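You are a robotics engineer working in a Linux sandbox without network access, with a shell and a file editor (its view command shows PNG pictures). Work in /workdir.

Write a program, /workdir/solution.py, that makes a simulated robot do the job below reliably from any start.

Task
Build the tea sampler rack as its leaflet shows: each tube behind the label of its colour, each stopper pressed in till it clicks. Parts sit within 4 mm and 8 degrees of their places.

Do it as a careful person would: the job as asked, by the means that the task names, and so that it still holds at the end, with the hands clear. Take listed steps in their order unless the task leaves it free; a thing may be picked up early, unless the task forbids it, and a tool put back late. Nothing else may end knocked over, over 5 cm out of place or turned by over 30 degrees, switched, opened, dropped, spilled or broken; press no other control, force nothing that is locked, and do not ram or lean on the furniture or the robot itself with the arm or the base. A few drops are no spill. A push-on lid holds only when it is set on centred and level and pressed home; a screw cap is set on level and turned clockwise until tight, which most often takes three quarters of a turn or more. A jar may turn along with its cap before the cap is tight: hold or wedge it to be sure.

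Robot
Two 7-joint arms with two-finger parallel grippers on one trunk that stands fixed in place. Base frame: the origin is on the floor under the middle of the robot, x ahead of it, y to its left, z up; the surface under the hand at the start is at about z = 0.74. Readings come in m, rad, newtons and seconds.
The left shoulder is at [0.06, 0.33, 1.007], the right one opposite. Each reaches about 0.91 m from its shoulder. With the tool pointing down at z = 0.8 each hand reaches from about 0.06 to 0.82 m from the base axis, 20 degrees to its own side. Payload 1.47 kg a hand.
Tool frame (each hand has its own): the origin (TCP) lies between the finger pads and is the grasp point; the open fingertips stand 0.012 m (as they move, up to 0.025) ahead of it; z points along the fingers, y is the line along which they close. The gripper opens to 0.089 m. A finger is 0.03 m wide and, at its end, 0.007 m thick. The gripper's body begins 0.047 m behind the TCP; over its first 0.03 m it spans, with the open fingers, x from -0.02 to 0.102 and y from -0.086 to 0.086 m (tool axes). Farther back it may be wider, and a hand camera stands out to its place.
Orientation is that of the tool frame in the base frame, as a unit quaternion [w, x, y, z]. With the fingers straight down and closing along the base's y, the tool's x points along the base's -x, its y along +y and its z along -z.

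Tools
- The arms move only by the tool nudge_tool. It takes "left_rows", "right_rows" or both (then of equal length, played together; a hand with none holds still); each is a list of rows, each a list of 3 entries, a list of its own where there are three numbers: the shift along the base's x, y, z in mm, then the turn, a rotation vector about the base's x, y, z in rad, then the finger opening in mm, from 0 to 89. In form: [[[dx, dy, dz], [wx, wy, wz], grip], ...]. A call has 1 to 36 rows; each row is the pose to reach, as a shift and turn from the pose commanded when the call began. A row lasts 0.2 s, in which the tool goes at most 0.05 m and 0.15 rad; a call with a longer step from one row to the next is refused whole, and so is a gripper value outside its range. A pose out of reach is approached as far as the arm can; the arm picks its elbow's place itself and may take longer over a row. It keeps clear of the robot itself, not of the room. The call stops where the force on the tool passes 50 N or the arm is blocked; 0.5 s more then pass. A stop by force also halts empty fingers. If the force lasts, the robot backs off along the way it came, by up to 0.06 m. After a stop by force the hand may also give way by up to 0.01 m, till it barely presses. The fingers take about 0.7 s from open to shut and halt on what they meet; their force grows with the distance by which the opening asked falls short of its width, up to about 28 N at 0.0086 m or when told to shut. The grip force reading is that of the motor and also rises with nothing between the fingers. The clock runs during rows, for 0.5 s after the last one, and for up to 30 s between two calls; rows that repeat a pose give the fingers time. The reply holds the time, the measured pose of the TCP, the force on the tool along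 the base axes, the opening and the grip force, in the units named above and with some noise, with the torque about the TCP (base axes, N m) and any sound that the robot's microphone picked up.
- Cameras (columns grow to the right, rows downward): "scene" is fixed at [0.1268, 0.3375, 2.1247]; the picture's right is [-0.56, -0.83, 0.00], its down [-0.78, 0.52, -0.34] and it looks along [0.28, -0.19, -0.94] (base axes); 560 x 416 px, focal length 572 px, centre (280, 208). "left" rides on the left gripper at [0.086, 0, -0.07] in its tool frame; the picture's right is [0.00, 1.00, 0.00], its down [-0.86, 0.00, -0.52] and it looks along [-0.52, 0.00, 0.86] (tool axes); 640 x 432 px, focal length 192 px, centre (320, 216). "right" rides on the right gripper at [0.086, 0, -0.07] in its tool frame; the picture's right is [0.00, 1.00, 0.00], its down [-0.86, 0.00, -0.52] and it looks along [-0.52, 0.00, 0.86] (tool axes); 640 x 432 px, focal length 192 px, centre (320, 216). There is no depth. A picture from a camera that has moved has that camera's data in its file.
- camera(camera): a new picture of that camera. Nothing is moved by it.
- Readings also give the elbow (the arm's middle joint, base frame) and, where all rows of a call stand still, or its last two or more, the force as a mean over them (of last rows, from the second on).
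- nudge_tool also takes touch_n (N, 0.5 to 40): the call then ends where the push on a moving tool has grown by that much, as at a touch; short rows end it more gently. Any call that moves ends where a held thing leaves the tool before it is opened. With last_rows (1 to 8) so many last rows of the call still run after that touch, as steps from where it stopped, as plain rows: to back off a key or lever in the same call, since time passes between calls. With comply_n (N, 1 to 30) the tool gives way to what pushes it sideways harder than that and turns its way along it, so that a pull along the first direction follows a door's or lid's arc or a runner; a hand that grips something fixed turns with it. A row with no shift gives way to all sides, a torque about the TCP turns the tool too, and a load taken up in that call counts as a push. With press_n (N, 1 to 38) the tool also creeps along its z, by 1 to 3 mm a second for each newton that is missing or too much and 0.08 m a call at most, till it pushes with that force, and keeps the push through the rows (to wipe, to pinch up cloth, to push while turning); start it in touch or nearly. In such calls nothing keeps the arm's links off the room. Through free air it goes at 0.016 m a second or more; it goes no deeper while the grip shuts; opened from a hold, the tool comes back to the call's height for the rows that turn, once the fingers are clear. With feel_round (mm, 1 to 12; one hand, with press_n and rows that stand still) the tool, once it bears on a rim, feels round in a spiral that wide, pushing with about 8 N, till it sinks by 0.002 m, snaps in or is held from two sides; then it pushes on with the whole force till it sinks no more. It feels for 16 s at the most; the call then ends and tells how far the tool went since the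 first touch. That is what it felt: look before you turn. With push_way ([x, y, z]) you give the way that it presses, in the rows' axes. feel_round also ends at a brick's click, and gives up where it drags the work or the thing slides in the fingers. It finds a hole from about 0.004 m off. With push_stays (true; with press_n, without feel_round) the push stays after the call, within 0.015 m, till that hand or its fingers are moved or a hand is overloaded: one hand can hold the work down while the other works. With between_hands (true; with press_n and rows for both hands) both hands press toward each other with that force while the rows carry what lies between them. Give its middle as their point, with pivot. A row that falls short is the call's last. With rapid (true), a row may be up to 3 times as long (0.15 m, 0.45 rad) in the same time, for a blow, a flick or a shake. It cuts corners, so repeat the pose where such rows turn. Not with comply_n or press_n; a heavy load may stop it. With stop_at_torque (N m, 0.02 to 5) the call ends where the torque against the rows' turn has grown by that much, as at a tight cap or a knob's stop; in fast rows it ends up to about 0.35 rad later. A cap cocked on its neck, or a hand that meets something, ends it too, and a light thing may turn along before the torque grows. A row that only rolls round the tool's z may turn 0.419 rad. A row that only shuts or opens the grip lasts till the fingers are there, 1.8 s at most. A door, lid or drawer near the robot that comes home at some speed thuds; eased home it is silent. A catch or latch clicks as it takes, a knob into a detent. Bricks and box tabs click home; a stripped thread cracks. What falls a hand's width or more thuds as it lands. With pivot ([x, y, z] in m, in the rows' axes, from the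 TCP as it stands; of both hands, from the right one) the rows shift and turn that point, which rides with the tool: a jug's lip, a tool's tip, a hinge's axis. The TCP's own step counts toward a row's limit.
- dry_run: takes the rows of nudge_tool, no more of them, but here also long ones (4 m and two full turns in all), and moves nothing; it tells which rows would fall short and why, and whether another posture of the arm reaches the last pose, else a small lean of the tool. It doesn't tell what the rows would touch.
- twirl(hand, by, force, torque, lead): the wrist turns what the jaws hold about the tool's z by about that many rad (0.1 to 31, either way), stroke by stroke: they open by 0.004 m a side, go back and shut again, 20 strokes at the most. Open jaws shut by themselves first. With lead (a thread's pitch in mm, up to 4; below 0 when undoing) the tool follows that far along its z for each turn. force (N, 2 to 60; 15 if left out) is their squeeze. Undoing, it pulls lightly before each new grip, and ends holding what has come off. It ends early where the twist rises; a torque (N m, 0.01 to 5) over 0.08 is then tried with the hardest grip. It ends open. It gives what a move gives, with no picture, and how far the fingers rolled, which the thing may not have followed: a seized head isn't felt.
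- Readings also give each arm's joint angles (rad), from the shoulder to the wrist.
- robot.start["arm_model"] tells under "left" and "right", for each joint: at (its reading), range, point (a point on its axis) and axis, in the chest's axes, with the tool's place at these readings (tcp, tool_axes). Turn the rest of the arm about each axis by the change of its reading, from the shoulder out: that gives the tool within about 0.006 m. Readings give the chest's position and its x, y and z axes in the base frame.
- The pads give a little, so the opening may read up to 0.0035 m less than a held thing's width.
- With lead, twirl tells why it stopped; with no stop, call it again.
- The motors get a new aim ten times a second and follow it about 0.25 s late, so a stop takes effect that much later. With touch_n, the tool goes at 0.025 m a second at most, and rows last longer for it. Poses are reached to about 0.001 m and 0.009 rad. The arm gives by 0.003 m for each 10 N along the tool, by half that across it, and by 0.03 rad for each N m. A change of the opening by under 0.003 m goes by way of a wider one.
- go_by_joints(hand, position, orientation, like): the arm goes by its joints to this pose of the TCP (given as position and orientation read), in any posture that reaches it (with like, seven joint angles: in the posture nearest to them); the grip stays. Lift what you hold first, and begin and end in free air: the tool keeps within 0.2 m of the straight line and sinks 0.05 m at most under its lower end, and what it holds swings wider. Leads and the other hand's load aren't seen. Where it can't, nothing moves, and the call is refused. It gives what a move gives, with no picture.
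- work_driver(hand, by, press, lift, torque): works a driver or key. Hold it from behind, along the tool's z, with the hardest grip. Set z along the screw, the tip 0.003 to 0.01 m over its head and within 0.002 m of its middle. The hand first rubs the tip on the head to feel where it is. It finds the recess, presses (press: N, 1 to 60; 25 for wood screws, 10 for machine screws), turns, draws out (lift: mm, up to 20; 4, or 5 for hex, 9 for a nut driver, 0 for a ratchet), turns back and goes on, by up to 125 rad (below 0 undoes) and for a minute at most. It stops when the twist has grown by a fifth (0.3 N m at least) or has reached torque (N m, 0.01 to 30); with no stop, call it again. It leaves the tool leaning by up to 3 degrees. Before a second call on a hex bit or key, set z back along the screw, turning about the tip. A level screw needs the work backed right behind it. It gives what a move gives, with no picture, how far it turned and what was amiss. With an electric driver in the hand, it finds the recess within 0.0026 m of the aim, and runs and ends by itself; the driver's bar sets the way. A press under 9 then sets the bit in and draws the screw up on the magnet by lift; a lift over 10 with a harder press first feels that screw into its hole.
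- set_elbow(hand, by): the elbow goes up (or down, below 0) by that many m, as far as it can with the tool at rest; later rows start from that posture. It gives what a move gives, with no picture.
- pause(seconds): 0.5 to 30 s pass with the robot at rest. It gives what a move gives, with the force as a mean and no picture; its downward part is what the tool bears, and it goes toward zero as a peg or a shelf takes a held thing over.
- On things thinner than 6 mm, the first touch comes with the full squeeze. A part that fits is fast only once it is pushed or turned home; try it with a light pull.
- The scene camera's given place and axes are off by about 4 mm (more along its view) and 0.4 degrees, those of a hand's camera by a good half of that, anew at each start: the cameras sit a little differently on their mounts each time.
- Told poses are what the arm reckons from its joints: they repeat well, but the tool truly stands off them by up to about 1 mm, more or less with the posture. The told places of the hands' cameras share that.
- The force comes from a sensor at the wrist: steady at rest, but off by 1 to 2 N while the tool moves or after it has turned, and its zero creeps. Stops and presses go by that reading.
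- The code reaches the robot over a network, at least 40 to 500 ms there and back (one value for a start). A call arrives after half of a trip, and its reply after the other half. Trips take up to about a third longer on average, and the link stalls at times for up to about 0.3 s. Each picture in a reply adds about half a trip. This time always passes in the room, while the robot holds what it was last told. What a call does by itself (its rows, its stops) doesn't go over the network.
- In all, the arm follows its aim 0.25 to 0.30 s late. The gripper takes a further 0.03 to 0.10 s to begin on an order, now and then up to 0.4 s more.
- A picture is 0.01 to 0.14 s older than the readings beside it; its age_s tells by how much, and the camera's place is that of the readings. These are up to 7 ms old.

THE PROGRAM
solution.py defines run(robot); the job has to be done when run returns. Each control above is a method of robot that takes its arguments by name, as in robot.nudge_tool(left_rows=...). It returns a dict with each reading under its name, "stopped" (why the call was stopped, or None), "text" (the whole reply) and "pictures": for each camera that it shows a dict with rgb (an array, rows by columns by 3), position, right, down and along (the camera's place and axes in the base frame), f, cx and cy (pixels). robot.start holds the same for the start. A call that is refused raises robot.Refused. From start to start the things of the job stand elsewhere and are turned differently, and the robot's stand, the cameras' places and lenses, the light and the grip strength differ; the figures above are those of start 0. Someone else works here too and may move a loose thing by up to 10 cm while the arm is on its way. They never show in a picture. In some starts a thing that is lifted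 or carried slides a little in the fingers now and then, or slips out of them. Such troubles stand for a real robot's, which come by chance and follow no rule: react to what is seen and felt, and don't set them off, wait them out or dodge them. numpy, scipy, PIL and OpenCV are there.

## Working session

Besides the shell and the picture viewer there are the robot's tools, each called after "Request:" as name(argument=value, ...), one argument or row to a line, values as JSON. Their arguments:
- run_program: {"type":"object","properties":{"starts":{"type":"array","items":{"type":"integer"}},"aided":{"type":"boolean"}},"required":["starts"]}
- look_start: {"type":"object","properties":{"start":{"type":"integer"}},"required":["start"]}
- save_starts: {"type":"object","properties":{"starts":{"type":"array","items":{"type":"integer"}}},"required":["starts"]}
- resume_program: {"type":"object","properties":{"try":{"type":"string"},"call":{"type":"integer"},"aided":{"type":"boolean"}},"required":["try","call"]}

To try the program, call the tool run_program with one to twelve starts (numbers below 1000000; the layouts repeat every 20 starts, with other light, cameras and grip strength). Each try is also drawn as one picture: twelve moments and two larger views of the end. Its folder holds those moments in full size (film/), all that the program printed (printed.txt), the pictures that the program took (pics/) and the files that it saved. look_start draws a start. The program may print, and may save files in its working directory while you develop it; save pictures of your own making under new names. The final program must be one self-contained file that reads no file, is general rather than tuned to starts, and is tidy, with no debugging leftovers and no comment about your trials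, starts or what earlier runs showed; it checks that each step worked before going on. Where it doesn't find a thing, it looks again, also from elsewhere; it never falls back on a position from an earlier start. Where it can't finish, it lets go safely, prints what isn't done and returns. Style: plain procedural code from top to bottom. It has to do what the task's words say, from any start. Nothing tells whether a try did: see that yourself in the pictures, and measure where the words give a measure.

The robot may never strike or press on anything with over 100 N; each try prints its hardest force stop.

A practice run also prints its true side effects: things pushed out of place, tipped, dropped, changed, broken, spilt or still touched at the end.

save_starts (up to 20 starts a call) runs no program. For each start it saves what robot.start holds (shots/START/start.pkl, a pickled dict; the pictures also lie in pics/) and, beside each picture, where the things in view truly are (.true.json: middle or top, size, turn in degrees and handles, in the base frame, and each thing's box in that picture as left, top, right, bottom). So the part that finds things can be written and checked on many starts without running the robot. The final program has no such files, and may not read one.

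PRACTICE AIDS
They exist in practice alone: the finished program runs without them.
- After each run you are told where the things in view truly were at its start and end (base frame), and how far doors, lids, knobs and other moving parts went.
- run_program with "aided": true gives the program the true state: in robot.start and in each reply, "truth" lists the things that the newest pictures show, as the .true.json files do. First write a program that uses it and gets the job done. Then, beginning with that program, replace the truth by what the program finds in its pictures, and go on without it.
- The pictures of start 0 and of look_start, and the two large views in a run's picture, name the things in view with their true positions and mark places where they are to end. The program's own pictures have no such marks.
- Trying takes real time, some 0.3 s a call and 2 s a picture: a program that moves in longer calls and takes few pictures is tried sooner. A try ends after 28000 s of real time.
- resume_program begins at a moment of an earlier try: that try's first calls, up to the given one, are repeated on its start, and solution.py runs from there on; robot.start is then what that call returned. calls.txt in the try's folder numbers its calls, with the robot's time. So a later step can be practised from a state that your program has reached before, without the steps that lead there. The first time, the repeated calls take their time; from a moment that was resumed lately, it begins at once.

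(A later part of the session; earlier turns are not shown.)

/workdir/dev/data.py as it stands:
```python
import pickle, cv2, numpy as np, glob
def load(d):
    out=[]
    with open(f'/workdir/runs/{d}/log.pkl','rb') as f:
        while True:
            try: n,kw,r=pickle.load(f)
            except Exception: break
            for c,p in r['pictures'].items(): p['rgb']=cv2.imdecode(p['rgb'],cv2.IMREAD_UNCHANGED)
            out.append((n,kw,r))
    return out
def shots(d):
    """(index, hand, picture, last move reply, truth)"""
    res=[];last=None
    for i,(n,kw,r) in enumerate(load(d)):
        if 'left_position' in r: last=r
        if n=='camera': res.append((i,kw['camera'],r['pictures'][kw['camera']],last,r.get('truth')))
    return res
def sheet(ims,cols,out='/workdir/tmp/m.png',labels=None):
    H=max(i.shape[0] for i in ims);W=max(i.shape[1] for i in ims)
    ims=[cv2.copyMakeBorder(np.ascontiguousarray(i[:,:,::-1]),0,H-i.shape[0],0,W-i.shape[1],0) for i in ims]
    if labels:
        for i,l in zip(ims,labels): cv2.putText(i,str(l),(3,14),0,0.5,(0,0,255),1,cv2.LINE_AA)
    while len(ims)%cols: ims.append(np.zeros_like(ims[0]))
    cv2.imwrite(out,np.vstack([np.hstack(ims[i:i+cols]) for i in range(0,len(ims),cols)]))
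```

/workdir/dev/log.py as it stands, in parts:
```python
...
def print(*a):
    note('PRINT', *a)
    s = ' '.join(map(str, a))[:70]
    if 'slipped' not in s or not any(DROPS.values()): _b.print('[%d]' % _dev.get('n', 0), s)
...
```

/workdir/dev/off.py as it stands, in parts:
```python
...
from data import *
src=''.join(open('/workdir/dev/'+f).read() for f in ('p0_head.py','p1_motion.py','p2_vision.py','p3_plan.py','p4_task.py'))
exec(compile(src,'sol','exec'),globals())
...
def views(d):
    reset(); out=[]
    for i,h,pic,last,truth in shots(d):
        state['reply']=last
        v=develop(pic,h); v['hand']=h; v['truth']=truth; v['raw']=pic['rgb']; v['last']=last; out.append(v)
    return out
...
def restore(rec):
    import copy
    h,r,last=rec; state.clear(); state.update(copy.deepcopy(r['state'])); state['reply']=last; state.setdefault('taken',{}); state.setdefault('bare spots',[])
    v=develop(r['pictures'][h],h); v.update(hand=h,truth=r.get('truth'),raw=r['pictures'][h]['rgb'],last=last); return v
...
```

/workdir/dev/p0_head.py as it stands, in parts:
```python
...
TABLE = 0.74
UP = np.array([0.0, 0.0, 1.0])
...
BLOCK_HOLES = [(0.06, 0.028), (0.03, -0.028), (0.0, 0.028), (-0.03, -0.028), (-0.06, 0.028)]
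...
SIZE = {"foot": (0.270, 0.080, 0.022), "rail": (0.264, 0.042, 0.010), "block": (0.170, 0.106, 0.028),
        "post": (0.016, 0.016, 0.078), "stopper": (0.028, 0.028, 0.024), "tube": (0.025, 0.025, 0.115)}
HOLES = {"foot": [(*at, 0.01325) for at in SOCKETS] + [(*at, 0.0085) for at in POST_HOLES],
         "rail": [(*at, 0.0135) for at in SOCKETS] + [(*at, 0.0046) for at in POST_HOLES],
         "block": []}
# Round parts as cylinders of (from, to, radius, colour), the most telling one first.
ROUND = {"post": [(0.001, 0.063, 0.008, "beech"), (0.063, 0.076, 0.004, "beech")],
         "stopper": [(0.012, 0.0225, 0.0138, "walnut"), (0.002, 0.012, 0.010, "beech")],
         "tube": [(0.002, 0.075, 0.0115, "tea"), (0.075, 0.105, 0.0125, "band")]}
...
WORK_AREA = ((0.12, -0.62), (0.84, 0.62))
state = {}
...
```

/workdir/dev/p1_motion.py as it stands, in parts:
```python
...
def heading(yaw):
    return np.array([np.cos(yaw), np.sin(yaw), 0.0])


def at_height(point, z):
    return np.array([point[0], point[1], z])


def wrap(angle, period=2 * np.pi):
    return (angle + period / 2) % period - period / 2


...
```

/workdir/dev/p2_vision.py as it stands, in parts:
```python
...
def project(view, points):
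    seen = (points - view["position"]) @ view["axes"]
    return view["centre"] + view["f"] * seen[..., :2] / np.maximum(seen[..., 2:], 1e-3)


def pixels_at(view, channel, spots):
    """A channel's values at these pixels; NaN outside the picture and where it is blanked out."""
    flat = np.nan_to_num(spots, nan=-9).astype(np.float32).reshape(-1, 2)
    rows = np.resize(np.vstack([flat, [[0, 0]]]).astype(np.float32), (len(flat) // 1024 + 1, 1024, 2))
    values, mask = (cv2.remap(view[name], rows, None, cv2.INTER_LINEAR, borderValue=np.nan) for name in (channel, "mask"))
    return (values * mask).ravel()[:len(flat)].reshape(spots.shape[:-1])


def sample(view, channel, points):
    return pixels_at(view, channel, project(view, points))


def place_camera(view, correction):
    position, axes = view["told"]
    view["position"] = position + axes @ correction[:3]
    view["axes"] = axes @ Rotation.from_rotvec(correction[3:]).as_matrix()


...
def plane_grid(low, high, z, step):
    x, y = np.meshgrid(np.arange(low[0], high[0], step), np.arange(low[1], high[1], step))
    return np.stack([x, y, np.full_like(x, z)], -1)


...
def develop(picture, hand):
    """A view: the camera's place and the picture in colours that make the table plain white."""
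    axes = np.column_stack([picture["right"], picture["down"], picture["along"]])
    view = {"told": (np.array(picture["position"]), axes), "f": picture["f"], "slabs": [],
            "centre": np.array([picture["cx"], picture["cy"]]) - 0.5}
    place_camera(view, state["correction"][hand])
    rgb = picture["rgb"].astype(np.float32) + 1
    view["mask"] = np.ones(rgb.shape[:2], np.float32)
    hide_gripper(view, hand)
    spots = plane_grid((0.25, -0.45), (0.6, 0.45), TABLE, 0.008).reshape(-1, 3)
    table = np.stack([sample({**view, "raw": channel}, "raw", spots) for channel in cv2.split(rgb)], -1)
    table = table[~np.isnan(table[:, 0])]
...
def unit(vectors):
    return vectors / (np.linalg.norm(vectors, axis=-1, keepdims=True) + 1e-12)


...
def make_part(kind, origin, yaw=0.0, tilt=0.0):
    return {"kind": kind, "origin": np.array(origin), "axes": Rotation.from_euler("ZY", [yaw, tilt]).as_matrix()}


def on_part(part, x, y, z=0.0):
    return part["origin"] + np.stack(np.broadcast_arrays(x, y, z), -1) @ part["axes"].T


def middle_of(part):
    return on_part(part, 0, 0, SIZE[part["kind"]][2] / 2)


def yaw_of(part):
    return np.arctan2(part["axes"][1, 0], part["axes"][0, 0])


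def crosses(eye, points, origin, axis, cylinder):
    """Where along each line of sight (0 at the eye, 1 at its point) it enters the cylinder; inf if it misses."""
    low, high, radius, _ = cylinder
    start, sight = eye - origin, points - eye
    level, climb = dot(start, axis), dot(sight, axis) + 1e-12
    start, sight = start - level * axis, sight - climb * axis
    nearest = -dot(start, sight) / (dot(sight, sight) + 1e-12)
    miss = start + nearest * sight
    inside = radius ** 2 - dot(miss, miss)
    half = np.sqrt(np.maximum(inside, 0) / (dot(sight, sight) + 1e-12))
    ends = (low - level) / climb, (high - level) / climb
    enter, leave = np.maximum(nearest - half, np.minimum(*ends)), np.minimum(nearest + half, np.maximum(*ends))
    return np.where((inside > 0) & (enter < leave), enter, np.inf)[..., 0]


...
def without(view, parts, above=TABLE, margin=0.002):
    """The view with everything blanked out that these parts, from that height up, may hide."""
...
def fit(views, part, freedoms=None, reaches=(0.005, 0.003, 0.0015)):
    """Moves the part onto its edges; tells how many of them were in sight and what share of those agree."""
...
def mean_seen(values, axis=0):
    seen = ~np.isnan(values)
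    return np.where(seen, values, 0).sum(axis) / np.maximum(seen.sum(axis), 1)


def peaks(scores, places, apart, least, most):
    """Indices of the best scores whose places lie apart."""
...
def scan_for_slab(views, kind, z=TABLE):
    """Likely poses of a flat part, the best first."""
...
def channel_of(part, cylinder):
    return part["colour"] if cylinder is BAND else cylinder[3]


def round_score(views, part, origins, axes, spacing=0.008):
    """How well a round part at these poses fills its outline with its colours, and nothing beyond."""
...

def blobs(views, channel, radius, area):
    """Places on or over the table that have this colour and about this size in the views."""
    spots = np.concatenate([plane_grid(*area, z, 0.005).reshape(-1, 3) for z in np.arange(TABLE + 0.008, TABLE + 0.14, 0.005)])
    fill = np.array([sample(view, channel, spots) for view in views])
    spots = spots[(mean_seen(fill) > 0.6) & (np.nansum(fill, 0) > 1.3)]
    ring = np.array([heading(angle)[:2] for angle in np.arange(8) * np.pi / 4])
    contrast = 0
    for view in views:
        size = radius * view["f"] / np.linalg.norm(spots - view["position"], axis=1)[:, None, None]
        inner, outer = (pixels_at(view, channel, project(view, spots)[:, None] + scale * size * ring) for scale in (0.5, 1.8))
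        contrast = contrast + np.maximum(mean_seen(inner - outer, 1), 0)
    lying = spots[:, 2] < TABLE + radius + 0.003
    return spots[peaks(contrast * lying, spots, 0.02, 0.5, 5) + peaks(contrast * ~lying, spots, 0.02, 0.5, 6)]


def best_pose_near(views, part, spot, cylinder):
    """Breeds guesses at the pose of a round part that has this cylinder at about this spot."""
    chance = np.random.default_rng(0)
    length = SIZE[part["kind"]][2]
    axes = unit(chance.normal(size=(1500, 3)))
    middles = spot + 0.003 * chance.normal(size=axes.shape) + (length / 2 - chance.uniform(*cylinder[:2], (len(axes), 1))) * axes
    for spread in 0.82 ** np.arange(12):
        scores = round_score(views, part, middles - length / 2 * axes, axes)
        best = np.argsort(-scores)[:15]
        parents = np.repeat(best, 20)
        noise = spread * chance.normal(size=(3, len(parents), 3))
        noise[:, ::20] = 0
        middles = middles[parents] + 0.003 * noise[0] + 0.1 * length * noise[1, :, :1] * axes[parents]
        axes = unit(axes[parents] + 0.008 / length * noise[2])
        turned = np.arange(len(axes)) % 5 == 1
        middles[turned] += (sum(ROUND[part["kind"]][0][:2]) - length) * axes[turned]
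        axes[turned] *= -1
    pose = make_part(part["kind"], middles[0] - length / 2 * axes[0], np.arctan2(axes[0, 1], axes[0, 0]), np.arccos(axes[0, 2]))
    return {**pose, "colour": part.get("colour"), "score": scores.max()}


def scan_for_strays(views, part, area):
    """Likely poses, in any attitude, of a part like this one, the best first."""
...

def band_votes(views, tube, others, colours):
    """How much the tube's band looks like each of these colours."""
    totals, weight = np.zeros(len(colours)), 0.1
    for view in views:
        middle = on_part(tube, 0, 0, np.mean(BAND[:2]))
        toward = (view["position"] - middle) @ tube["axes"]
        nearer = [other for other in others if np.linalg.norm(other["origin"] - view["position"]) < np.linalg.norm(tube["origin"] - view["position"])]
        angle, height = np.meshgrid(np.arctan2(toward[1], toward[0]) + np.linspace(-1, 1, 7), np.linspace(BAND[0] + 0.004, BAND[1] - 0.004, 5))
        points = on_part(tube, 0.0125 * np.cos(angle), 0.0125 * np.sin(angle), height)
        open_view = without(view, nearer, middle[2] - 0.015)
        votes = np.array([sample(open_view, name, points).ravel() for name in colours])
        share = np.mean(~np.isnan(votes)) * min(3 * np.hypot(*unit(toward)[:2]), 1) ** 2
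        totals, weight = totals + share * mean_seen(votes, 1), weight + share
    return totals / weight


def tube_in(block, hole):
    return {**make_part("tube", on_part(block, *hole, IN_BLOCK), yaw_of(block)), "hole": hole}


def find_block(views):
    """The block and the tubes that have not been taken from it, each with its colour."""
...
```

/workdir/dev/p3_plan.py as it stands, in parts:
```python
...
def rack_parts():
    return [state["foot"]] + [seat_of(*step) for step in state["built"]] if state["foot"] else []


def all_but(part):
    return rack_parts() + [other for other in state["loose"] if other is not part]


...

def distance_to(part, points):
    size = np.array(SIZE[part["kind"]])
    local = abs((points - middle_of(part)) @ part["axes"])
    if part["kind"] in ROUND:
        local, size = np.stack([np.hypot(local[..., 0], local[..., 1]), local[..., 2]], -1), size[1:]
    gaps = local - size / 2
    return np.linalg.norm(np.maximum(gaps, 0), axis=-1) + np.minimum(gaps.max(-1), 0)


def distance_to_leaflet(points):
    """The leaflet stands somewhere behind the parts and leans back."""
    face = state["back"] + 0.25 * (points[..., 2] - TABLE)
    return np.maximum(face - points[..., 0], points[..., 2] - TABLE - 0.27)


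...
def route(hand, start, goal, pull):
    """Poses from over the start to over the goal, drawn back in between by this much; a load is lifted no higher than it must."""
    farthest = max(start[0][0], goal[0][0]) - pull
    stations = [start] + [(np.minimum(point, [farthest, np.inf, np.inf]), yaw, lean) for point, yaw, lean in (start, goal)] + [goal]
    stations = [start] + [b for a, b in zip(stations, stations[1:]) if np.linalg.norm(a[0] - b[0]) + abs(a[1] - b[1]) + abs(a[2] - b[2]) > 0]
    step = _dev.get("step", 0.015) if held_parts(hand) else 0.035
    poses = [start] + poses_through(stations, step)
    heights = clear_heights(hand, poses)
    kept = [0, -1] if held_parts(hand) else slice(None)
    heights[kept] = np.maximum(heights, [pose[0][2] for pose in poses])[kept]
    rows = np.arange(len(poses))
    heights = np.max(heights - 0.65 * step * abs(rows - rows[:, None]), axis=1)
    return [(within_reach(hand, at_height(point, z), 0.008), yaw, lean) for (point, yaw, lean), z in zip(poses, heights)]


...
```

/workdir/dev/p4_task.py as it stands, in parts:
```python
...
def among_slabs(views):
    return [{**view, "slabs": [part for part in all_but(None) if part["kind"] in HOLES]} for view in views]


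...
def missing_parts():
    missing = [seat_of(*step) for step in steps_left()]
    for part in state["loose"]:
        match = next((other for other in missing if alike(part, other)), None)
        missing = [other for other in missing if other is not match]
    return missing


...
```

```bash
cd /workdir/dev; python3 - <<'E'
import re
p=open('p0_head.py').read()
p=p.replace('''         "block": []}
''','''         "block": []}
PITS = {**HOLES, "block": [(*at, 0.0135) for at in BLOCK_HOLES]}
''')
open('p0_head.py','w').write(p)

p=open('p3_plan.py').read()
a=p.index('def distance_to(part, points):'); b=p.index('def distance_to_leaflet')
dist=p[a:b]
p=p[:a]+p[b:]
p=p.replace('_dev.get("step", 0.015)','0.015')
open('p3_plan.py','w').write(p)

p=open('p2_vision.py').read()
p=p.replace('def crosses(eye,', dist+'''def over_ground(points, parts):
    """How far these points are clear of the table and of those parts that are flat; below 0 inside them."""
    gaps = points[..., 2] - TABLE
    for slab in [part for part in parts if part["kind"] in PITS]:
        local = (points - slab["origin"]) @ slab["axes"]
        in_pit = np.max([radius - np.hypot(local[..., 0] - x, local[..., 1] - y) for x, y, radius in PITS[slab["kind"]]], axis=0)
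        gaps = np.minimum(gaps, np.maximum(distance_to(slab, points), in_pit))
    return gaps


def underside(kind, origins, axes):
    """Points along the lowest line of round parts at these poses."""
    down = unit(axes[..., 2:] * axes - UP)
    return np.stack([origins + height * axes + radius * down for low, high, radius, _ in ROUND[kind]
                     for height in np.linspace(low, high, 4)], -2)


def crosses(eye,''')
p=p.replace('''    view = {"told": (np.array(picture["position"]), axes), "f": picture["f"], "slabs": [],''','''    view = {"hand": hand, "told": (np.array(picture["position"]), axes), "f": picture["f"], "slabs": [],''')
p=p.replace('''def blobs(views, channel, radius, area):
    """Places on or over the table that have this colour and about this size in the views."""''','''def there_before(channel, points):
    """How much of this colour the first views showed at these points, on things that are no parts of the kit."""
    return np.sum([np.nan_to_num(sample(view, channel, points)) for view in state["first views"]], 0) / np.maximum(
        np.sum([~np.isnan(sample(view, channel, points)) for view in state["first views"]], 0), 2)


def blobs(views, channel, radius, area):
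    """Places on or over the table that have newly got this colour, and about this size in the views."""''')
p=p.replace('''    spots = spots[(mean_seen(fill) > 0.6) & (np.nansum(fill, 0) > 1.3)]
''','''    spots = spots[(mean_seen(fill) > 0.6) & (np.nansum(fill, 0) > 1.3)]
    spots = spots[there_before(channel, spots) < 0.7]
''')
p=p.replace('''        scores = round_score(views, part, middles - length / 2 * axes, axes)
        best =''','''        origins = middles - length / 2 * axes
        sunk = -over_ground(underside(part["kind"], origins, axes), views[0]["slabs"]).min(-1)
        scores = round_score(views, part, origins, axes) - 40 * np.maximum(sunk - 0.001, 0)
        best =''')
open('p2_vision.py','w').write(p)
E
cat > t22.py <<'E'
from off import *
import off, time
C=pickle.load(open(sys.argv[1],'rb')); what=sys.argv[2]; part,parts=int(sys.argv[3]),int(sys.argv[4])
off.note=lambda *a:None
def setup(c):
    fv=[restore(r) for r in c['first']]
    state.update(c['known']); kn=all_but(None)
    vs=[restore(r) for r in c['recs']]
    for v in fv: place_camera(v,state['correction'][v['hand']])
    state['first views']=[without(v,[p for p in kn if p['kind']!='foot'],margin=0.005) for v in fv]
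    state['loose']=[p for p in c['after']['loose'] if 'stray' not in p]; state['built']=c['after']['built']; state['foot']=c['after']['foot']
    tr={}
    for r in c['recs']:
        for t in r[1]['truth']: tr[(t['name'],tuple(t['centre']))]=t
    strays=[t for t in tr.values() if t['name'].split()[-1] in SIZE and not any(p['kind']==t['name'].split()[-1] and np.hypot(*(middle_of(p)-t['centre'])[:2])<0.009 for p in all_but(None))]
    return vs,strays
seen=set()
for c in [c for c in C if c['what']==what][part::parts]:
    vs,strays=setup(c)
    likes=missing_parts()
    if what=='inspect':
        s=[p for p in c['after']['loose'] if 'stray' in p][0]; pt=middle_of(s); area=(pt-0.08,pt+0.08); likes=[s]
        strays=[t for t in strays if np.hypot(*(pt-t['centre'])[:2])<0.1]
    else: area=WORK_AREA
    key=(c['run'],str(strays),len(c['recs']),tuple(np.round(c['recs'][0][2]['left_position'],2)),tuple(np.round(c['recs'][0][2]['right_position'],2)))
    if key in seen or not likes: continue
    seen.add(key)
    like=likes[0]; others=all_but(like); t0=time.time()
    confusing = {"post": ("post", "rail", "block"), "rail": ("tube", "block")}.get(like["kind"], (like["kind"],))
    V = among_slabs([without(view, [part for part in others if part["kind"] in confusing], margin=0.005) for view in vs])
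    F=scan_for_strays(V,like,area); good=[];bad=[]
    for f in F:
        m=middle_of(f); cyl=ROUND[like['kind']][0]
        old=there_before(channel_of(like,cyl),on_part(f,0,0,np.linspace(cyl[0],cyl[1],9))).mean()
        gap=over_ground(underside(f['kind'],f['origin'],f['axes'][:,2]),others).min()
        e=min([(np.linalg.norm(m-t['centre']),t['tilt']) for t in strays],default=(9,0))
        (good if e[0]<0.02 else bad).append('%.2f o%.2f g%.0f'%(f['score'],old,1000*gap)+(' e%.0f t%.0f/%d'%(1000*e[0],np.degrees(np.arccos(f['axes'][2,2])),e[1]) if e[0]<0.02 else ' %s'%np.round(m,2)))
    print(c['run'][9:],c['i'],like['kind'],len(strays),'|',good[:1],'|',bad[:2],'%.1fs'%(time.time()-t0),flush=True)
E
(python3 t22.py c012.pkl inspect 0 2 > ../tmp/a.txt &  python3 t22.py c012.pkl inspect 1 2 > ../tmp/b.txt; wait); sort -n -k1,1 -k2,2 ../tmp/a.txt ../tmp/b.txt
```

```text
0 50 post 1 | ['0.97 o0.00 g-1 e2 t2/0'] | ['0.33 o0.00 g111 [ 0.38 -0.29  0.89]', '0.33 o0.00 g107 [ 0.46 -0.3   0.89]'] 6.6s
0 65 post 0 | [] | ['0.49 o0.43 g47 [0.73 0.31 0.83]', '0.49 o0.45 g47 [0.73 0.31 0.83]'] 7.2s
0 82 post 0 | [] | ['0.71 o0.58 g3 [0.71 0.25 0.78]', '0.71 o0.57 g2 [0.71 0.25 0.78]'] 10.6s
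0 134 post 0 | [] | ['0.52 o0.90 g49 [0.71 0.14 0.8 ]', '0.52 o0.90 g48 [0.71 0.14 0.8 ]'] 10.7s
0 172 post 0 | [] | ['0.63 o0.80 g14 [0.72 0.25 0.79]', '0.63 o0.83 g10 [0.73 0.25 0.79]'] 10.2s
0 267 post 0 | [] | ['0.39 o0.44 g92 [ 0.28 -0.04  0.87]', '0.37 o0.50 g95 [ 0.28 -0.04  0.87]'] 9.4s
0 289 post 0 | [] | ['0.63 o0.76 g14 [0.73 0.24 0.79]', '0.60 o0.82 g7 [0.73 0.25 0.78]'] 10.2s
2 52 post 1 | ['1.00 o0.00 g3 e3 t1/0'] | [] 4.7s
2 78 post 1 | ['0.98 o0.00 g-0 e1 t93/90'] | ['0.62 o0.00 g10 [ 0.42 -0.21  0.79]', '0.62 o0.00 g7 [ 0.42 -0.21  0.78]'] 5.0s
2 90 post 1 | ['0.99 o0.00 g-1 e2 t92/90'] | ['0.62 o0.00 g6 [ 0.41 -0.2   0.78]', '0.58 o0.00 g2 [ 0.43 -0.19  0.77]'] 5.4s
2 112 post 1 | ['1.00 o0.00 g2 e2 t0/0'] | [] 2.7s
2 139 post 0 | [] | ['0.66 o0.83 g18 [0.64 0.22 0.79]', '0.65 o0.75 g19 [0.64 0.21 0.8 ]'] 5.4s
2 160 post 1 | ['0.98 o0.00 g-1 e2 t92/90'] | ['0.62 o0.00 g1 [ 0.36 -0.18  0.77]', '0.62 o0.00 g-1 [ 0.38 -0.19  0.78]'] 4.9s
2 183 post 1 | ['0.99 o0.00 g-1 e2 t94/90'] | [] 4.7s
2 204 post 1 | ['0.98 o0.00 g-1 e2 t94/90'] | [] 4.8s
2 225 post 1 | ['0.99 o0.00 g0 e2 t2/0'] | ['0.37 o0.00 g37 [ 0.33 -0.35  0.81]'] 3.2s
3 74 post 1 | ['0.92 o0.00 g-1 e1 t92/90'] | [] 4.7s
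3 95 post 1 | ['0.95 o0.00 g4 e4 t2/0'] | [] 2.7s
3 116 post 0 | [] | ['0.65 o0.90 g28 [0.64 0.23 0.81]', '0.51 o0.71 g49 [0.64 0.1  0.8 ]'] 5.1s
3 138 post 0 | [] | ['0.58 o0.67 g51 [0.64 0.13 0.8 ]', '0.52 o0.59 g50 [0.64 0.1  0.8 ]'] 4.9s
3 160 post 0 | [] | ['0.69 o0.75 g16 [0.64 0.23 0.79]', '0.69 o0.75 g15 [0.64 0.23 0.79]'] 5.2s
3 217 post 0 | [] | ['0.70 o0.82 g19 [0.64 0.24 0.8 ]', '0.69 o0.80 g20 [0.64 0.23 0.8 ]'] 3.7s
8 51 post 1 | ['0.94 o0.00 g0 e2 t87/90'] | ['0.62 o0.00 g10 [ 0.46 -0.08  0.8 ]', '0.62 o0.00 g11 [ 0.46 -0.08  0.8 ]'] 7.2s
8 65 post 1 | ['0.96 o0.00 g-0 e1 t93/90'] | ['0.31 o0.33 g-1 [ 0.41 -0.12  0.8 ]', '0.29 o0.31 g1 [ 0.41 -0.13  0.8 ]'] 7.0s
8 79 post 1 | ['0.94 o0.00 g1 e2 t93/90'] | ['0.63 o0.00 g3 [ 0.45 -0.09  0.8 ]', '0.62 o0.00 g4 [ 0.45 -0.09  0.8 ]'] 7.9s
8 103 post 0 | [] | ['0.55 o0.68 g20 [0.64 0.11 0.8 ]', '0.55 o0.67 g20 [0.64 0.11 0.8 ]'] 5.9s
8 119 post 1 | ['0.91 o0.00 g-1 e2 t87/90'] | ['0.62 o0.00 g8 [ 0.45 -0.08  0.81]', '0.59 o0.00 g-1 [ 0.46 -0.07  0.79]'] 7.2s
8 131 post 1 | ['0.95 o0.00 g-1 e1 t93/90'] | ['0.63 o0.00 g2 [ 0.47 -0.09  0.8 ]', '0.31 o0.18 g4 [ 0.42 -0.12  0.8 ]'] 7.9s
8 146 post 1 | ['0.91 o0.00 g-1 e1 t94/90'] | ['0.63 o0.00 g2 [ 0.46 -0.09  0.8 ]', '0.61 o0.00 g7 [ 0.46 -0.1   0.79]'] 7.1s
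8 169 post 1 | ['0.96 o0.00 g1 e2 t88/90'] | ['0.62 o0.00 g3 [ 0.46 -0.09  0.8 ]', '0.60 o0.00 g4 [ 0.46 -0.09  0.8 ]'] 7.2s
8 184 post 1 | ['0.88 o0.00 g0 e2 t93/90'] | ['0.64 o0.00 g0 [ 0.45 -0.11  0.78]', '0.62 o0.00 g-1 [ 0.45 -0.11  0.78]'] 7.2s
8 199 post 1 | ['0.83 o0.00 g-1 e2 t89/90'] | ['0.50 o0.01 g-1 [ 0.44 -0.11  0.76]', '0.30 o0.27 g7 [ 0.4  -0.13  0.81]'] 7.3s
8 209 post 1 | ['0.80 o0.00 g0 e2 t89/90'] | ['0.59 o0.00 g1 [ 0.46 -0.07  0.78]', '0.59 o0.00 g2 [ 0.46 -0.07  0.78]'] 7.0s
8 221 post 1 | ['0.79 o0.03 g3 e4 t93/90'] | ['0.60 o0.00 g4 [ 0.45 -0.07  0.78]', '0.58 o0.00 g7 [ 0.45 -0.06  0.78]'] 7.2s
8 233 post 1 | ['0.89 o0.00 g2 e2 t89/90'] | ['0.51 o0.00 g-1 [ 0.44 -0.06  0.77]', '0.47 o0.37 g-9 [ 0.42 -0.11  0.75]'] 7.0s
8 245 post 0 | [] | ['0.45 o0.39 g-9 [ 0.43 -0.12  0.75]', '0.44 o0.50 g-2 [ 0.41 -0.12  0.78]'] 3.9s
13 72 post 1 | ['0.96 o0.00 g-1 e2 t1/0'] | ['0.33 o0.00 g22 [ 0.23 -0.2   0.8 ]', '0.33 o0.01 g23 [ 0.23 -0.2   0.8 ]'] 10.3s
13 112 post 0 | [] | ['0.66 o0.80 g13 [0.66 0.3  0.79]', '0.66 o0.81 g12 [0.66 0.3  0.79]'] 7.9s
13 156 post 0 | [] | [] 0.0s
13 211 post 0 | [] | ['0.54 o0.68 g9 [0.69 0.11 0.79]', '0.54 o0.68 g8 [0.69 0.11 0.79]'] 10.5s
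18 50 post 1 | ['0.97 o0.00 g-0 e1 t90/90'] | ['0.59 o0.00 g-1 [0.54 0.03 0.75]'] 8.2s
18 62 post 1 | ['0.95 o0.00 g-0 e1 t88/90'] | ['0.66 o0.00 g-1 [0.54 0.03 0.75]'] 9.1s
18 74 post 1 | ['0.88 o0.00 g-1 e1 t93/90'] | ['0.65 o0.00 g-2 [0.54 0.03 0.75]'] 8.7s
18 91 post 4 | [] | ['0.90 o0.00 g2 [0.72 0.23 0.76]', '0.89 o0.00 g1 [0.72 0.22 0.75]'] 10.5s
18 107 post 0 | [] | [] 0.0s
18 122 post 0 | [] | ['0.55 o0.62 g13 [0.79 0.21 0.79]', '0.55 o0.62 g14 [0.79 0.21 0.79]'] 10.7s
18 161 post 1 | ['0.80 o0.03 g1 e2 t93/90'] | ['0.99 o0.00 g-1 [0.54 0.03 0.77]', '0.99 o0.00 g0 [0.54 0.03 0.77]'] 9.5s
18 182 post 1 | ['0.74 o0.00 g1 e3 t88/90'] | ['0.52 o0.00 g8 [ 0.59 -0.07  0.79]', '0.49 o0.00 g4 [ 0.59 -0.07  0.78]'] 6.6s
```

```bash
cd /workdir/dev; (python3 t22.py c012.pkl survey 0 2 > ../tmp/a.txt &  python3 t22.py c012.pkl survey 1 2 > ../tmp/b.txt; wait); sort -n -k1,1 -k2,2 ../tmp/a.txt ../tmp/b.txt
```

```text
0 43 post 1 | ['0.99 o0.00 g1 e0 t3/0'] | ['0.54 o0.76 g51 [0.75 0.32 0.81]', '0.43 o0.78 g9 [0.73 0.22 0.78]'] 10.7s
0 59 post 1 | ['0.99 o0.00 g0 e1 t2/0'] | ['0.71 o0.79 g20 [0.73 0.23 0.78]', '0.66 o0.70 g32 [0.69 0.24 0.8 ]'] 10.8s
0 75 post 1 | ['0.99 o0.00 g-1 e2 t3/0'] | ['0.68 o0.47 g151 [0.63 0.21 0.92]', '0.63 o0.98 g24 [0.72 0.23 0.79]'] 10.4s
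0 96 post 1 | ['0.99 o0.00 g1 e1 t5/0'] | ['0.52 o0.79 g17 [0.73 0.17 0.78]', '0.44 o0.58 g79 [0.7  0.27 0.85]'] 10.5s
0 128 post 1 | ['0.98 o0.00 g1 e1 t2/0'] | ['0.44 o0.52 g46 [0.71 0.37 0.81]', '0.43 o0.03 g92 [0.63 0.17 0.86]'] 19.2s
0 150 post 1 | [] | ['0.62 o0.91 g36 [0.71 0.21 0.8 ]', '0.59 o0.50 g112 [0.66 0.3  0.88]'] 18.7s
0 166 post 1 | [] | ['0.51 o0.74 g29 [0.74 0.23 0.79]', '0.40 o0.00 g-1 [ 0.58 -0.31  0.77]'] 23.9s
0 191 post 1 | ['0.99 o0.00 g1 e1 t2/0'] | ['0.56 o0.79 g31 [0.7  0.24 0.8 ]', '0.48 o0.47 g40 [0.72 0.37 0.81]'] 22.6s
0 213 post 1 | [] | ['0.62 o0.84 g35 [0.71 0.21 0.8 ]', '0.57 o0.76 g29 [0.73 0.23 0.79]'] 20.7s
0 229 post 1 | [] | ['0.51 o0.69 g28 [0.74 0.23 0.79]', '0.51 o0.66 g30 [0.74 0.23 0.79]'] 22.0s
0 245 post 1 | [] | ['0.44 o0.42 g19 [0.74 0.41 0.78]', '0.43 o0.48 g36 [0.73 0.39 0.8 ]'] 22.0s
2 45 post 1 | ['0.96 o0.00 g2 e3 t1/0'] | ['0.48 o0.53 g35 [0.69 0.29 0.8 ]', '0.45 o0.42 g27 [0.7  0.29 0.8 ]'] 9.5s
2 71 post 1 | ['0.95 o0.00 g2 e3 t93/90'] | ['0.50 o0.05 g111 [0.57 0.06 0.88]', '0.47 o0.64 g12 [0.66 0.2  0.78]'] 9.4s
2 133 post 1 | ['1.00 o0.00 g0 e2 t90/90'] | ['0.63 o0.80 g13 [0.66 0.16 0.78]', '0.60 o0.88 g34 [0.64 0.14 0.8 ]'] 9.5s
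2 153 post 1 | ['0.99 o0.00 g-1 e2 t91/90'] | ['0.59 o0.84 g47 [0.64 0.12 0.82]', '0.58 o0.90 g49 [0.64 0.11 0.81]'] 9.6s
2 176 post 1 | ['0.98 o0.00 g-0 e2 t91/90'] | ['0.63 o0.81 g49 [0.63 0.12 0.82]', '0.49 o0.30 g26 [0.66 0.03 0.79]'] 9.5s
2 197 post 1 | ['0.96 o0.00 g3 e3 t90/90'] | ['0.60 o0.77 g48 [0.64 0.12 0.82]', '0.53 o0.34 g16 [0.67 0.2  0.78]'] 9.4s
3 66 post 1 | ['0.95 o0.00 g-1 e1 t88/90'] | ['0.51 o0.81 g21 [0.63 0.23 0.79]', '0.51 o0.81 g18 [0.64 0.24 0.79]'] 17.2s
3 110 post 1 | ['0.84 o0.00 g2 e2 t5/0'] | ['0.50 o0.74 g31 [0.63 0.22 0.8 ]', '0.48 o0.77 g38 [0.63 0.2  0.81]'] 18.6s
3 132 post 1 | ['0.92 o0.00 g-1 e2 t3/0'] | ['0.57 o0.81 g23 [0.63 0.23 0.79]', '0.55 o0.80 g41 [0.63 0.19 0.81]'] 16.7s
3 154 post 1 | ['0.91 o0.00 g1 e1 t5/0'] | ['0.49 o0.75 g32 [0.65 0.21 0.79]', '0.49 o0.77 g30 [0.65 0.21 0.79]'] 16.8s
3 177 post 1 | ['0.87 o0.00 g3 e3 t4/0'] | ['0.62 o0.69 g46 [0.63 0.19 0.81]', '0.56 o0.68 g33 [0.62 0.22 0.8 ]'] 16.2s
3 194 post 1 | ['0.94 o0.00 g1 e1 t3/0'] | ['0.58 o0.81 g20 [0.64 0.24 0.79]', '0.56 o0.82 g40 [0.63 0.19 0.81]'] 16.4s
3 211 post 1 | ['0.92 o0.00 g-1 e1 t5/0'] | ['0.49 o0.78 g29 [0.63 0.22 0.8 ]', '0.48 o0.78 g29 [0.63 0.23 0.8 ]'] 15.5s
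3 234 post 1 | ['0.90 o0.00 g1 e1 t4/0'] | ['0.60 o0.68 g46 [0.63 0.19 0.81]', '0.59 o0.76 g30 [0.63 0.22 0.8 ]'] 15.2s
8 44 post 1 | ['0.99 o0.00 g1 e2 t90/90'] | ['0.47 o0.59 g36 [0.69 0.25 0.81]', '0.47 o0.58 g34 [0.7  0.25 0.8 ]'] 9.3s
8 97 post 1 | ['0.96 o0.00 g-1 e1 t92/90'] | ['0.55 o0.80 g12 [0.64 0.03 0.78]', '0.47 o0.76 g13 [0.66 0.1  0.78]'] 8.9s
8 113 post 1 | ['0.99 o0.00 g-1 e2 t91/90'] | ['0.65 o0.78 g15 [0.68 0.21 0.78]', '0.60 o0.94 g54 [0.64 0.17 0.82]'] 9.2s
8 162 post 1 | ['0.98 o0.00 g-1 e2 t87/90'] | ['0.50 o0.85 g34 [0.63 0.17 0.8 ]', '0.50 o0.91 g13 [0.65 0.   0.78]'] 9.5s
13 66 post 1 | ['0.99 o0.00 g1 e1 t2/0'] | ['0.55 o0.49 g58 [0.68 0.37 0.82]', '0.43 o0.78 g20 [0.69 0.23 0.78]'] 21.8s
13 89 post 1 | ['1.00 o0.00 g3 e2 t1/0'] | ['0.31 o0.54 g-1 [ 0.33 -0.04  0.78]', '0.30 o0.54 g-1 [ 0.33 -0.04  0.78]'] 19.1s
13 105 post 1 | ['1.00 o0.00 g3 e3 t2/0'] | ['0.51 o0.56 g1 [ 0.74 -0.56  0.75]', '0.37 o0.11 g-0 [ 0.24 -0.    0.78]'] 18.8s
13 134 post 1 | ['0.98 o0.00 g2 e2 t3/0'] | ['0.54 o0.78 g23 [0.69 0.23 0.79]', '0.52 o0.88 g51 [0.65 0.2  0.82]'] 17.6s
13 150 post 1 | ['1.00 o0.00 g3 e2 t1/0'] | ['0.35 o0.42 g-7 [ 0.34 -0.03  0.76]', '0.32 o0.56 g-1 [ 0.32 -0.04  0.78]'] 18.3s
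13 172 post 1 | ['1.00 o0.00 g4 e3 t1/0'] | ['0.51 o0.99 g21 [0.7  0.13 0.79]', '0.48 o0.61 g1 [ 0.74 -0.56  0.75]'] 16.5s
13 230 post 1 | ['1.00 o0.00 g3 e2 t1/0'] | ['0.67 o0.03 g23 [0.7  0.28 0.79]', '0.59 o0.00 g21 [0.73 0.12 0.78]'] 16.1s
18 44 post 2 | ['0.98 o0.00 g-0 e2 t89/90'] | ['0.59 o0.00 g23 [0.66 0.16 0.81]', '0.57 o0.83 g45 [0.77 0.21 0.81]'] 9.8s
18 84 post 7 | ['0.98 o0.00 g0 e1 t93/90'] | ['0.86 o0.00 g26 [0.66 0.17 0.82]', '0.72 o0.00 g5 [ 0.64 -0.14  0.77]'] 9.6s
18 101 post 1 | ['0.99 o0.00 g-0 e0 t93/90'] | ['0.74 o0.98 g24 [0.81 0.22 0.79]', '0.49 o0.81 g77 [0.8  0.3  0.84]'] 9.2s
18 116 post 1 | ['0.99 o0.00 g-1 e1 t88/90'] | ['0.57 o0.81 g45 [0.77 0.21 0.81]', '0.52 o0.82 g69 [0.78 0.24 0.83]'] 9.9s
18 135 post 7 | ['0.98 o0.00 g0 e1 t92/90'] | ['0.57 o0.10 g5 [0.86 0.24 0.76]', '0.56 o0.00 g20 [0.67 0.25 0.82]'] 9.9s
18 154 post 2 | ['0.99 o0.00 g0 e1 t92/90'] | ['0.44 o0.00 g75 [0.86 0.01 0.84]'] 9.2s
```

```bash
cd /workdir/dev; cat > t23.py <<'E'
from off import *
import off, time
off.note=lambda *a:None
C=pickle.load(open('c012.pkl','rb'))
exec(open('t22.py').read().split("off.note=lambda *a:None")[1].split("seen=set()")[0])
for c in C:
    if c['what']!='survey': continue
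    if (c['run'],c['i']) in (('012_start0',150),('012_start0',166)):
        vs,strays=setup(c); T=np.array(strays[0]['centre']); print(c['i'],T)
        like=missing_parts()[0]; others=all_but(like)
        V = among_slabs([without(view, [part for part in others if part["kind"] in ("post", "rail", "block")], margin=0.005) for view in vs])
        print([np.round(sample(v,'beech',T+np.linspace(-0.02,0.02,3)[:,None]*UP),1).tolist() for v in V])
        print(np.round(blobs(V,'beech',0.008,WORK_AREA),2).tolist())
    if c['run']=='012_start18':
        vs,strays=setup(c); ov=[without(v,rack_parts()) for v in vs[:4]]
        tb=[t for r in c['recs'] for t in r[1]['truth'] if 'block' in t['name']][0]
        B=make_part('block',at_height(tb['centre'],TABLE),np.radians(tb['yaw']))
        f=find_block(ov)[0]; tubes=[tube_in(B,h) for h in BLOCK_HOLES]
        g=fit([without(v,tubes,TABLE+0.028) for v in ov],B,reaches=(0.01,0.005,0.002))
        print(c['i'],np.round(1000*(f['origin']-B['origin'])),'%.1f'%np.degrees(wrap(yaw_of(f)-yaw_of(B))),'%.2f/%d'%(f['agree'],f['sought']),'| from truth',np.round(1000*(g['origin']-B['origin'])),'%.2f/%d'%(g['agree'],g['sought']),[ (np.round(1000*(s['origin']-B['origin'])[:2]).tolist(),round(float(s['score']),2)) for s in scan_for_slab(ov,'block')[:3]])
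E
python3 t23.py
```

```text
150 [ 0.425 -0.317  0.779]
[[nan, nan, nan], [nan, nan, nan], [1.0, 1.0, 1.0], [1.0, 1.0, 1.0], [1.0, nan, nan], [nan, nan, nan], [nan, nan, nan]]
[[0.62, -0.27, 0.75], [0.6, -0.34, 0.75], [0.52, -0.18, 0.75], [0.47, 0.04, 0.75], [0.29, 0.18, 0.75], [0.73, 0.31, 0.81], [0.75, 0.33, 0.82], [0.71, 0.22, 0.78], [0.7, 0.21, 0.79], [0.74, 0.31, 0.83], [0.62, -0.27, 0.75]]
166 [ 0.425 -0.317  0.779]
[[nan, nan, nan], [1.0, 1.0, 1.0], [1.0, 1.0, 1.0], [1.0, 1.0, 1.0], [1.0, nan, nan], [nan, nan, nan], [nan, nan, nan]]
[[0.62, -0.27, 0.75], [0.47, 0.05, 0.75], [0.6, -0.33, 0.75], [0.52, -0.19, 0.75], [0.46, 0.03, 0.75], [0.68, 0.24, 0.86], [0.46, 0.05, 0.76], [0.62, -0.27, 0.75], [0.71, 0.22, 0.78], [0.64, 0.13, 0.85], [0.73, 0.25, 0.83]]
44 [-8.  1.  0.] -1.3 0.73/252 | from truth [-8.  1.  0.] 0.73/319 [([-11.0, -7.0], 0.52), ([-26.0, -7.0], 0.46), ([-11.0, 8.0], 0.43)]
84 [-14.   2.   0.] -0.5 0.71/209 | from truth [-4. -0.  0.] 0.79/244 [([-11.0, -4.0], 0.49), ([-383.0, -376.0], 0.49), ([-383.0, -391.0], 0.47)]
101 [-8.  1.  0.] -0.6 0.69/252 | from truth [-4. -0.  0.] 0.66/283 [([-8.0, -4.0], 0.61), ([-383.0, -262.0], 0.57), ([-386.0, -193.0], 0.54)]
116 [-2. -0.  0.] -0.6 0.77/301 | from truth [-8.  1.  0.] 0.74/307 [([-11.0, -7.0], 0.53), ([-26.0, -7.0], 0.46), ([-8.0, 8.0], 0.44)]
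135 [-14.   2.   0.] -0.3 0.71/238 | from truth [-5. -0.  0.] 0.81/251 [([-11.0, -4.0], 0.51), ([-383.0, -373.0], 0.48), ([-383.0, -76.0], 0.47)]
154 [-9.  1.  0.] -0.2 0.68/258 | from truth [-4. -0.  0.] 0.61/294 [([-8.0, -4.0], 0.57), ([-383.0, -265.0], 0.56), ([-383.0, -190.0], 0.54)]
```

```bash
cd /workdir/dev; python3 - <<'E'
p=open('p2_vision.py').read()
a=p.index('def there_before'); b=p.index('def band_votes')
p=p[:a]+'''def there_before(channel, points):
    """How much of this colour the first views showed at these points, leaving out the parts that are built in."""
    values = np.array([sample(view, channel, points) for view in state["first views"]])
    return np.nansum(values, 0) / np.maximum(np.sum(~np.isnan(values), 0), 2)


def blobs(views, channel, radius, area, others):
    """Places on or over the table, outside the other parts, that have newly got this colour and are about this size."""
    spots = np.concatenate([plane_grid(*area, z, 0.005).reshape(-1, 3) for z in np.arange(TABLE + 0.008, TABLE + 0.14, 0.005)])
    fill = np.array([sample(view, channel, spots) for view in views])
    spots = spots[(mean_seen(fill) > 0.6) & (np.nansum(fill, 0) > 1.3)]
    spots = spots[np.all([distance_to(other, spots) > 0.002 for other in others], axis=0)]
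    ring = np.array([heading(angle)[:2] for angle in np.arange(8) * np.pi / 4])
    contrast, sights = 0, 1
    for view in views:
        size = radius * view["f"] / np.linalg.norm(spots - view["position"], axis=1)[:, None, None]
        inner, outer = (pixels_at(view, channel, project(view, spots)[:, None] + scale * size * ring) for scale in (0.5, 1.8))
        contrast, sights = contrast + np.maximum(mean_seen(inner - outer, 1), 0), sights + np.mean(~np.isnan(inner), 1)
    contrast = contrast / sights * (1 - there_before(channel, spots))
    lying = spots[:, 2] < TABLE + radius + 0.003
    return spots[peaks(contrast * lying, spots, 0.02, 0.15, 5) + peaks(contrast * ~lying, spots, 0.02, 0.15, 6)]


def best_pose_near(views, part, spot, cylinder):
    """Breeds guesses at the pose of a round part that has this cylinder at about this spot."""
    chance = np.random.default_rng(0)
    kind = part["kind"]
    length, (low, high, _, colour) = SIZE[kind][2], ROUND[kind][0]
    axes = unit(chance.normal(size=(1500, 3)))
    middles = spot + 0.003 * chance.normal(size=axes.shape) + (length / 2 - chance.uniform(*cylinder[:2], (len(axes), 1))) * axes
    for spread in 0.82 ** np.arange(12):
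        origins = middles - length / 2 * axes
        sunk = -over_ground(underside(kind, origins, axes), views[0]["slabs"]).min(-1)
        scores = round_score(views, part, origins, axes) - 40 * np.maximum(sunk - 0.001, 0)
        parents = np.repeat(np.argsort(-scores)[:15], 20)
        noise = spread * chance.normal(size=(3, len(parents), 3))
        noise[:, ::20] = 0
        middles = middles[parents] + 0.003 * noise[0] + 0.1 * length * noise[1, :, :1] * axes[parents]
        axes = unit(axes[parents] + 0.008 / length * noise[2])
        turned = np.arange(len(axes)) % 5 == 1
        middles[turned] += (low + high - length) * axes[turned]
        axes[turned] *= -1
    pose = make_part(kind, middles[0] - length / 2 * axes[0], np.arctan2(axes[0, 1], axes[0, 0]), np.arccos(axes[0, 2]))
    old = there_before(colour, on_part(pose, 0, 0, np.linspace(low, high, 9))).mean()
    return {**pose, "colour": part.get("colour"), "score": scores.max() - old}


def scan_for_strays(views, part, area, others):
    """Likely poses, in any attitude, of a part like this one."""
    if part["kind"] == "rail":
        guesses = [guess for rise in (0.0, 0.02, 0.045, 0.07) for guess in scan_for_slab(views, "rail", TABLE + rise)[:2]]
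        found = [fit(views, make_part("rail", guess["origin"], yaw_of(guess), tilt), np.eye(6), (0.01, 0.005, 0.003, 0.0015))
                 for guess in guesses for tilt in (0.0, 0.2, -0.2)]
        return [{**pose, "score": pose["agree"]} for pose in found]
    return [best_pose_near(views, part, spot, cylinder) for cylinder in ROUND[part["kind"]] if cylinder[2] > 0.005
            for spot in blobs(views, channel_of(part, cylinder), cylinder[2], area, others)]


'''+p[b:]
open('p2_vision.py','w').write(p)
t=open('t22.py').read()
t=t.replace("if p['kind']!='foot'],margin=0.005)","if p['kind'] not in('foot','block')])").replace("F=scan_for_strays(V,like,area);","F=sorted(scan_for_strays(V,like,area,others),key=lambda f:-f['score']);")
open('t22.py','w').write(t)
E
(python3 t22.py c012.pkl survey 0 2 > ../tmp/a.txt &  python3 t22.py c012.pkl survey 1 2 > ../tmp/b.txt; wait); sort -n -k1,1 -k2,2 ../tmp/a.txt ../tmp/b.txt | sed -e "s/, '[^']*'\]/]/" | cut -c1-110
```

```text
0 43 post 1 | ['0.99 o0.00 g1 e0 t3/0'] | ['0.24 o0.02 g-0 [0.79 0.46 0.76]'] 12.2s
0 59 post 1 | ['0.99 o0.00 g0 e1 t2/0'] | ['0.62 o0.00 g0 [ 0.43 -0.34  0.75]'] 10.9s
0 75 post 1 | ['0.99 o0.00 g-1 e2 t2/0'] | ['0.52 o0.00 g41 [ 0.87 -0.02  0.81]'] 8.4s
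0 96 post 1 | ['0.99 o0.00 g1 e1 t5/0'] | ['0.53 o0.12 g71 [0.47 0.31 0.86]'] 11.3s
0 128 post 1 | ['0.98 o0.00 g1 e1 t2/0'] | ['0.39 o0.03 g92 [0.63 0.17 0.86]'] 18.6s
0 150 post 1 | ['0.98 o0.00 g-1 e2 t3/0'] | ['0.48 o0.00 g17 [0.22 0.04 0.79]'] 19.7s
0 166 post 1 | ['0.99 o0.00 g1 e2 t3/0'] | ['0.51 o0.00 g68 [0.48 0.31 0.86]'] 18.1s
0 191 post 1 | ['1.00 o0.00 g0 e1 t1/0'] | ['0.55 o0.00 g3 [0.22 0.1  0.78]'] 19.3s
0 213 post 1 | ['0.99 o0.00 g-1 e2 t3/0'] | ['0.45 o0.00 g31 [0.25 0.03 0.81]'] 21.8s
0 229 post 1 | ['0.99 o0.00 g1 e1 t5/0'] | ['0.62 o0.00 g59 [0.49 0.32 0.85]'] 19.3s
0 245 post 1 | ['0.99 o0.00 g-0 e2 t3/0'] | ['0.37 o0.28 g55 [0.76 0.33 0.82]'] 19.5s
2 45 post 1 | ['0.96 o0.00 g2 e2 t2/0'] | ['0.84 o0.00 g84 [ 0.19 -0.05  0.86]'] 9.4s
2 71 post 1 | ['0.95 o0.00 g2 e3 t93/90'] | ['0.59 o0.00 g127 [0.55 0.04 0.91]'] 9.2s
2 133 post 1 | ['1.00 o0.00 g0 e2 t90/90'] | ['0.05 o0.24 g3 [ 0.81 -0.01  0.78]'] 9.6s
2 153 post 1 | ['0.99 o0.00 g-1 e2 t91/90'] | ['0.64 o0.00 g9 [ 0.36 -0.19  0.78]'] 9.6s
2 176 post 1 | ['0.98 o0.00 g-0 e2 t91/90'] | ['0.39 o0.23 g5 [0.67 0.2  0.77]'] 10.7s
2 197 post 1 | ['0.96 o0.00 g2 e3 t91/90'] | ['0.21 o0.32 g16 [0.67 0.2  0.78]'] 10.7s
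3 66 post 1 | ['0.95 o0.00 g-1 e1 t88/90'] | ['0.38 o0.09 g107 [0.82 0.14 0.87]'] 18.5s
3 110 post 1 | ['0.84 o0.00 g3 e3 t5/0'] | ['0.29 o0.06 g4 [0.19 0.19 0.75]'] 20.2s
3 132 post 1 | ['0.92 o0.00 g-1 e2 t3/0'] | ['0.40 o0.00 g96 [ 0.44 -0.17  0.87]'] 17.0s
3 154 post 1 | ['0.91 o0.00 g1 e1 t5/0'] | ['0.74 o0.00 g83 [ 0.19 -0.18  0.86]'] 17.0s
3 177 post 1 | ['0.87 o0.00 g3 e3 t4/0'] | ['0.55 o0.00 g60 [0.22 0.18 0.84]'] 18.6s
3 194 post 1 | ['0.94 o0.00 g1 e1 t3/0'] | ['0.40 o0.00 g117 [ 0.43 -0.16  0.89]'] 18.9s
3 211 post 1 | ['0.92 o0.00 g-1 e1 t5/0'] | ['0.43 o0.00 g2 [0.76 0.4  0.76]'] 17.1s
3 234 post 1 | ['0.90 o0.00 g1 e1 t4/0'] | ['0.50 o0.00 g27 [0.21 0.2  0.8 ]'] 17.3s
8 44 post 1 | ['0.99 o0.00 g1 e2 t90/90'] | ['0.79 o0.00 g65 [ 0.19 -0.05  0.84]'] 9.6s
8 97 post 1 | ['0.96 o0.00 g-0 e1 t92/90'] | ['0.33 o0.16 g106 [0.57 0.12 0.88]'] 9.7s
8 113 post 1 | ['0.99 o0.00 g-1 e1 t91/90'] | [] 5.5s
8 162 post 1 | ['0.98 o0.00 g-1 e2 t87/90'] | ['0.74 o0.04 g58 [0.85 0.17 0.82]'] 9.1s
13 66 post 1 | ['0.98 o0.01 g1 e1 t2/0'] | ['0.69 o0.00 g1 [0.79 0.51 0.76]'] 18.7s
13 89 post 1 | ['1.00 o0.00 g3 e2 t1/0'] | ['0.58 o0.00 g23 [0.18 0.21 0.8 ]'] 18.9s
13 105 post 1 | ['1.00 o0.00 g2 e2 t1/0'] | ['0.36 o0.14 g14 [0.69 0.49 0.77]'] 17.4s
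13 134 post 1 | ['0.98 o0.01 g2 e2 t3/0'] | ['0.80 o0.01 g99 [ 0.6  -0.35  0.86]'] 19.1s
13 150 post 1 | ['1.00 o0.00 g3 e2 t1/0'] | ['0.57 o0.04 g-1 [0.74 0.43 0.76]'] 18.2s
13 172 post 1 | ['1.00 o0.00 g4 e3 t1/0'] | ['0.33 o0.13 g20 [0.7  0.4  0.79]'] 16.8s
13 230 post 1 | ['1.00 o0.00 g3 e2 t1/0'] | ['0.75 o0.02 g48 [0.71 0.37 0.81]'] 16.9s
18 44 post 2 | ['0.98 o0.00 g-1 e2 t89/90'] | ['0.68 o0.00 g26 [0.65 0.16 0.82]'] 11.8s
18 84 post 7 | ['0.98 o0.00 g-0 e0 t93/90'] | ['0.72 o0.00 g2 [0.7  0.18 0.77]'] 9.7s
18 101 post 1 | ['0.99 o0.00 g-0 e0 t93/90'] | ['0.46 o0.17 g81 [0.85 0.02 0.85]'] 6.2s
18 116 post 1 | ['0.99 o0.00 g-1 e1 t88/90'] | ['0.53 o0.00 g24 [0.65 0.27 0.82]'] 13.1s
18 135 post 7 | ['0.98 o0.00 g0 e1 t92/90'] | ['0.47 o0.11 g19 [0.88 0.23 0.77]'] 7.8s
18 154 post 2 | ['0.99 o0.00 g0 e1 t92/90'] | ['0.44 o0.00 g75 [0.86 0.01 0.84]'] 8.6s
```

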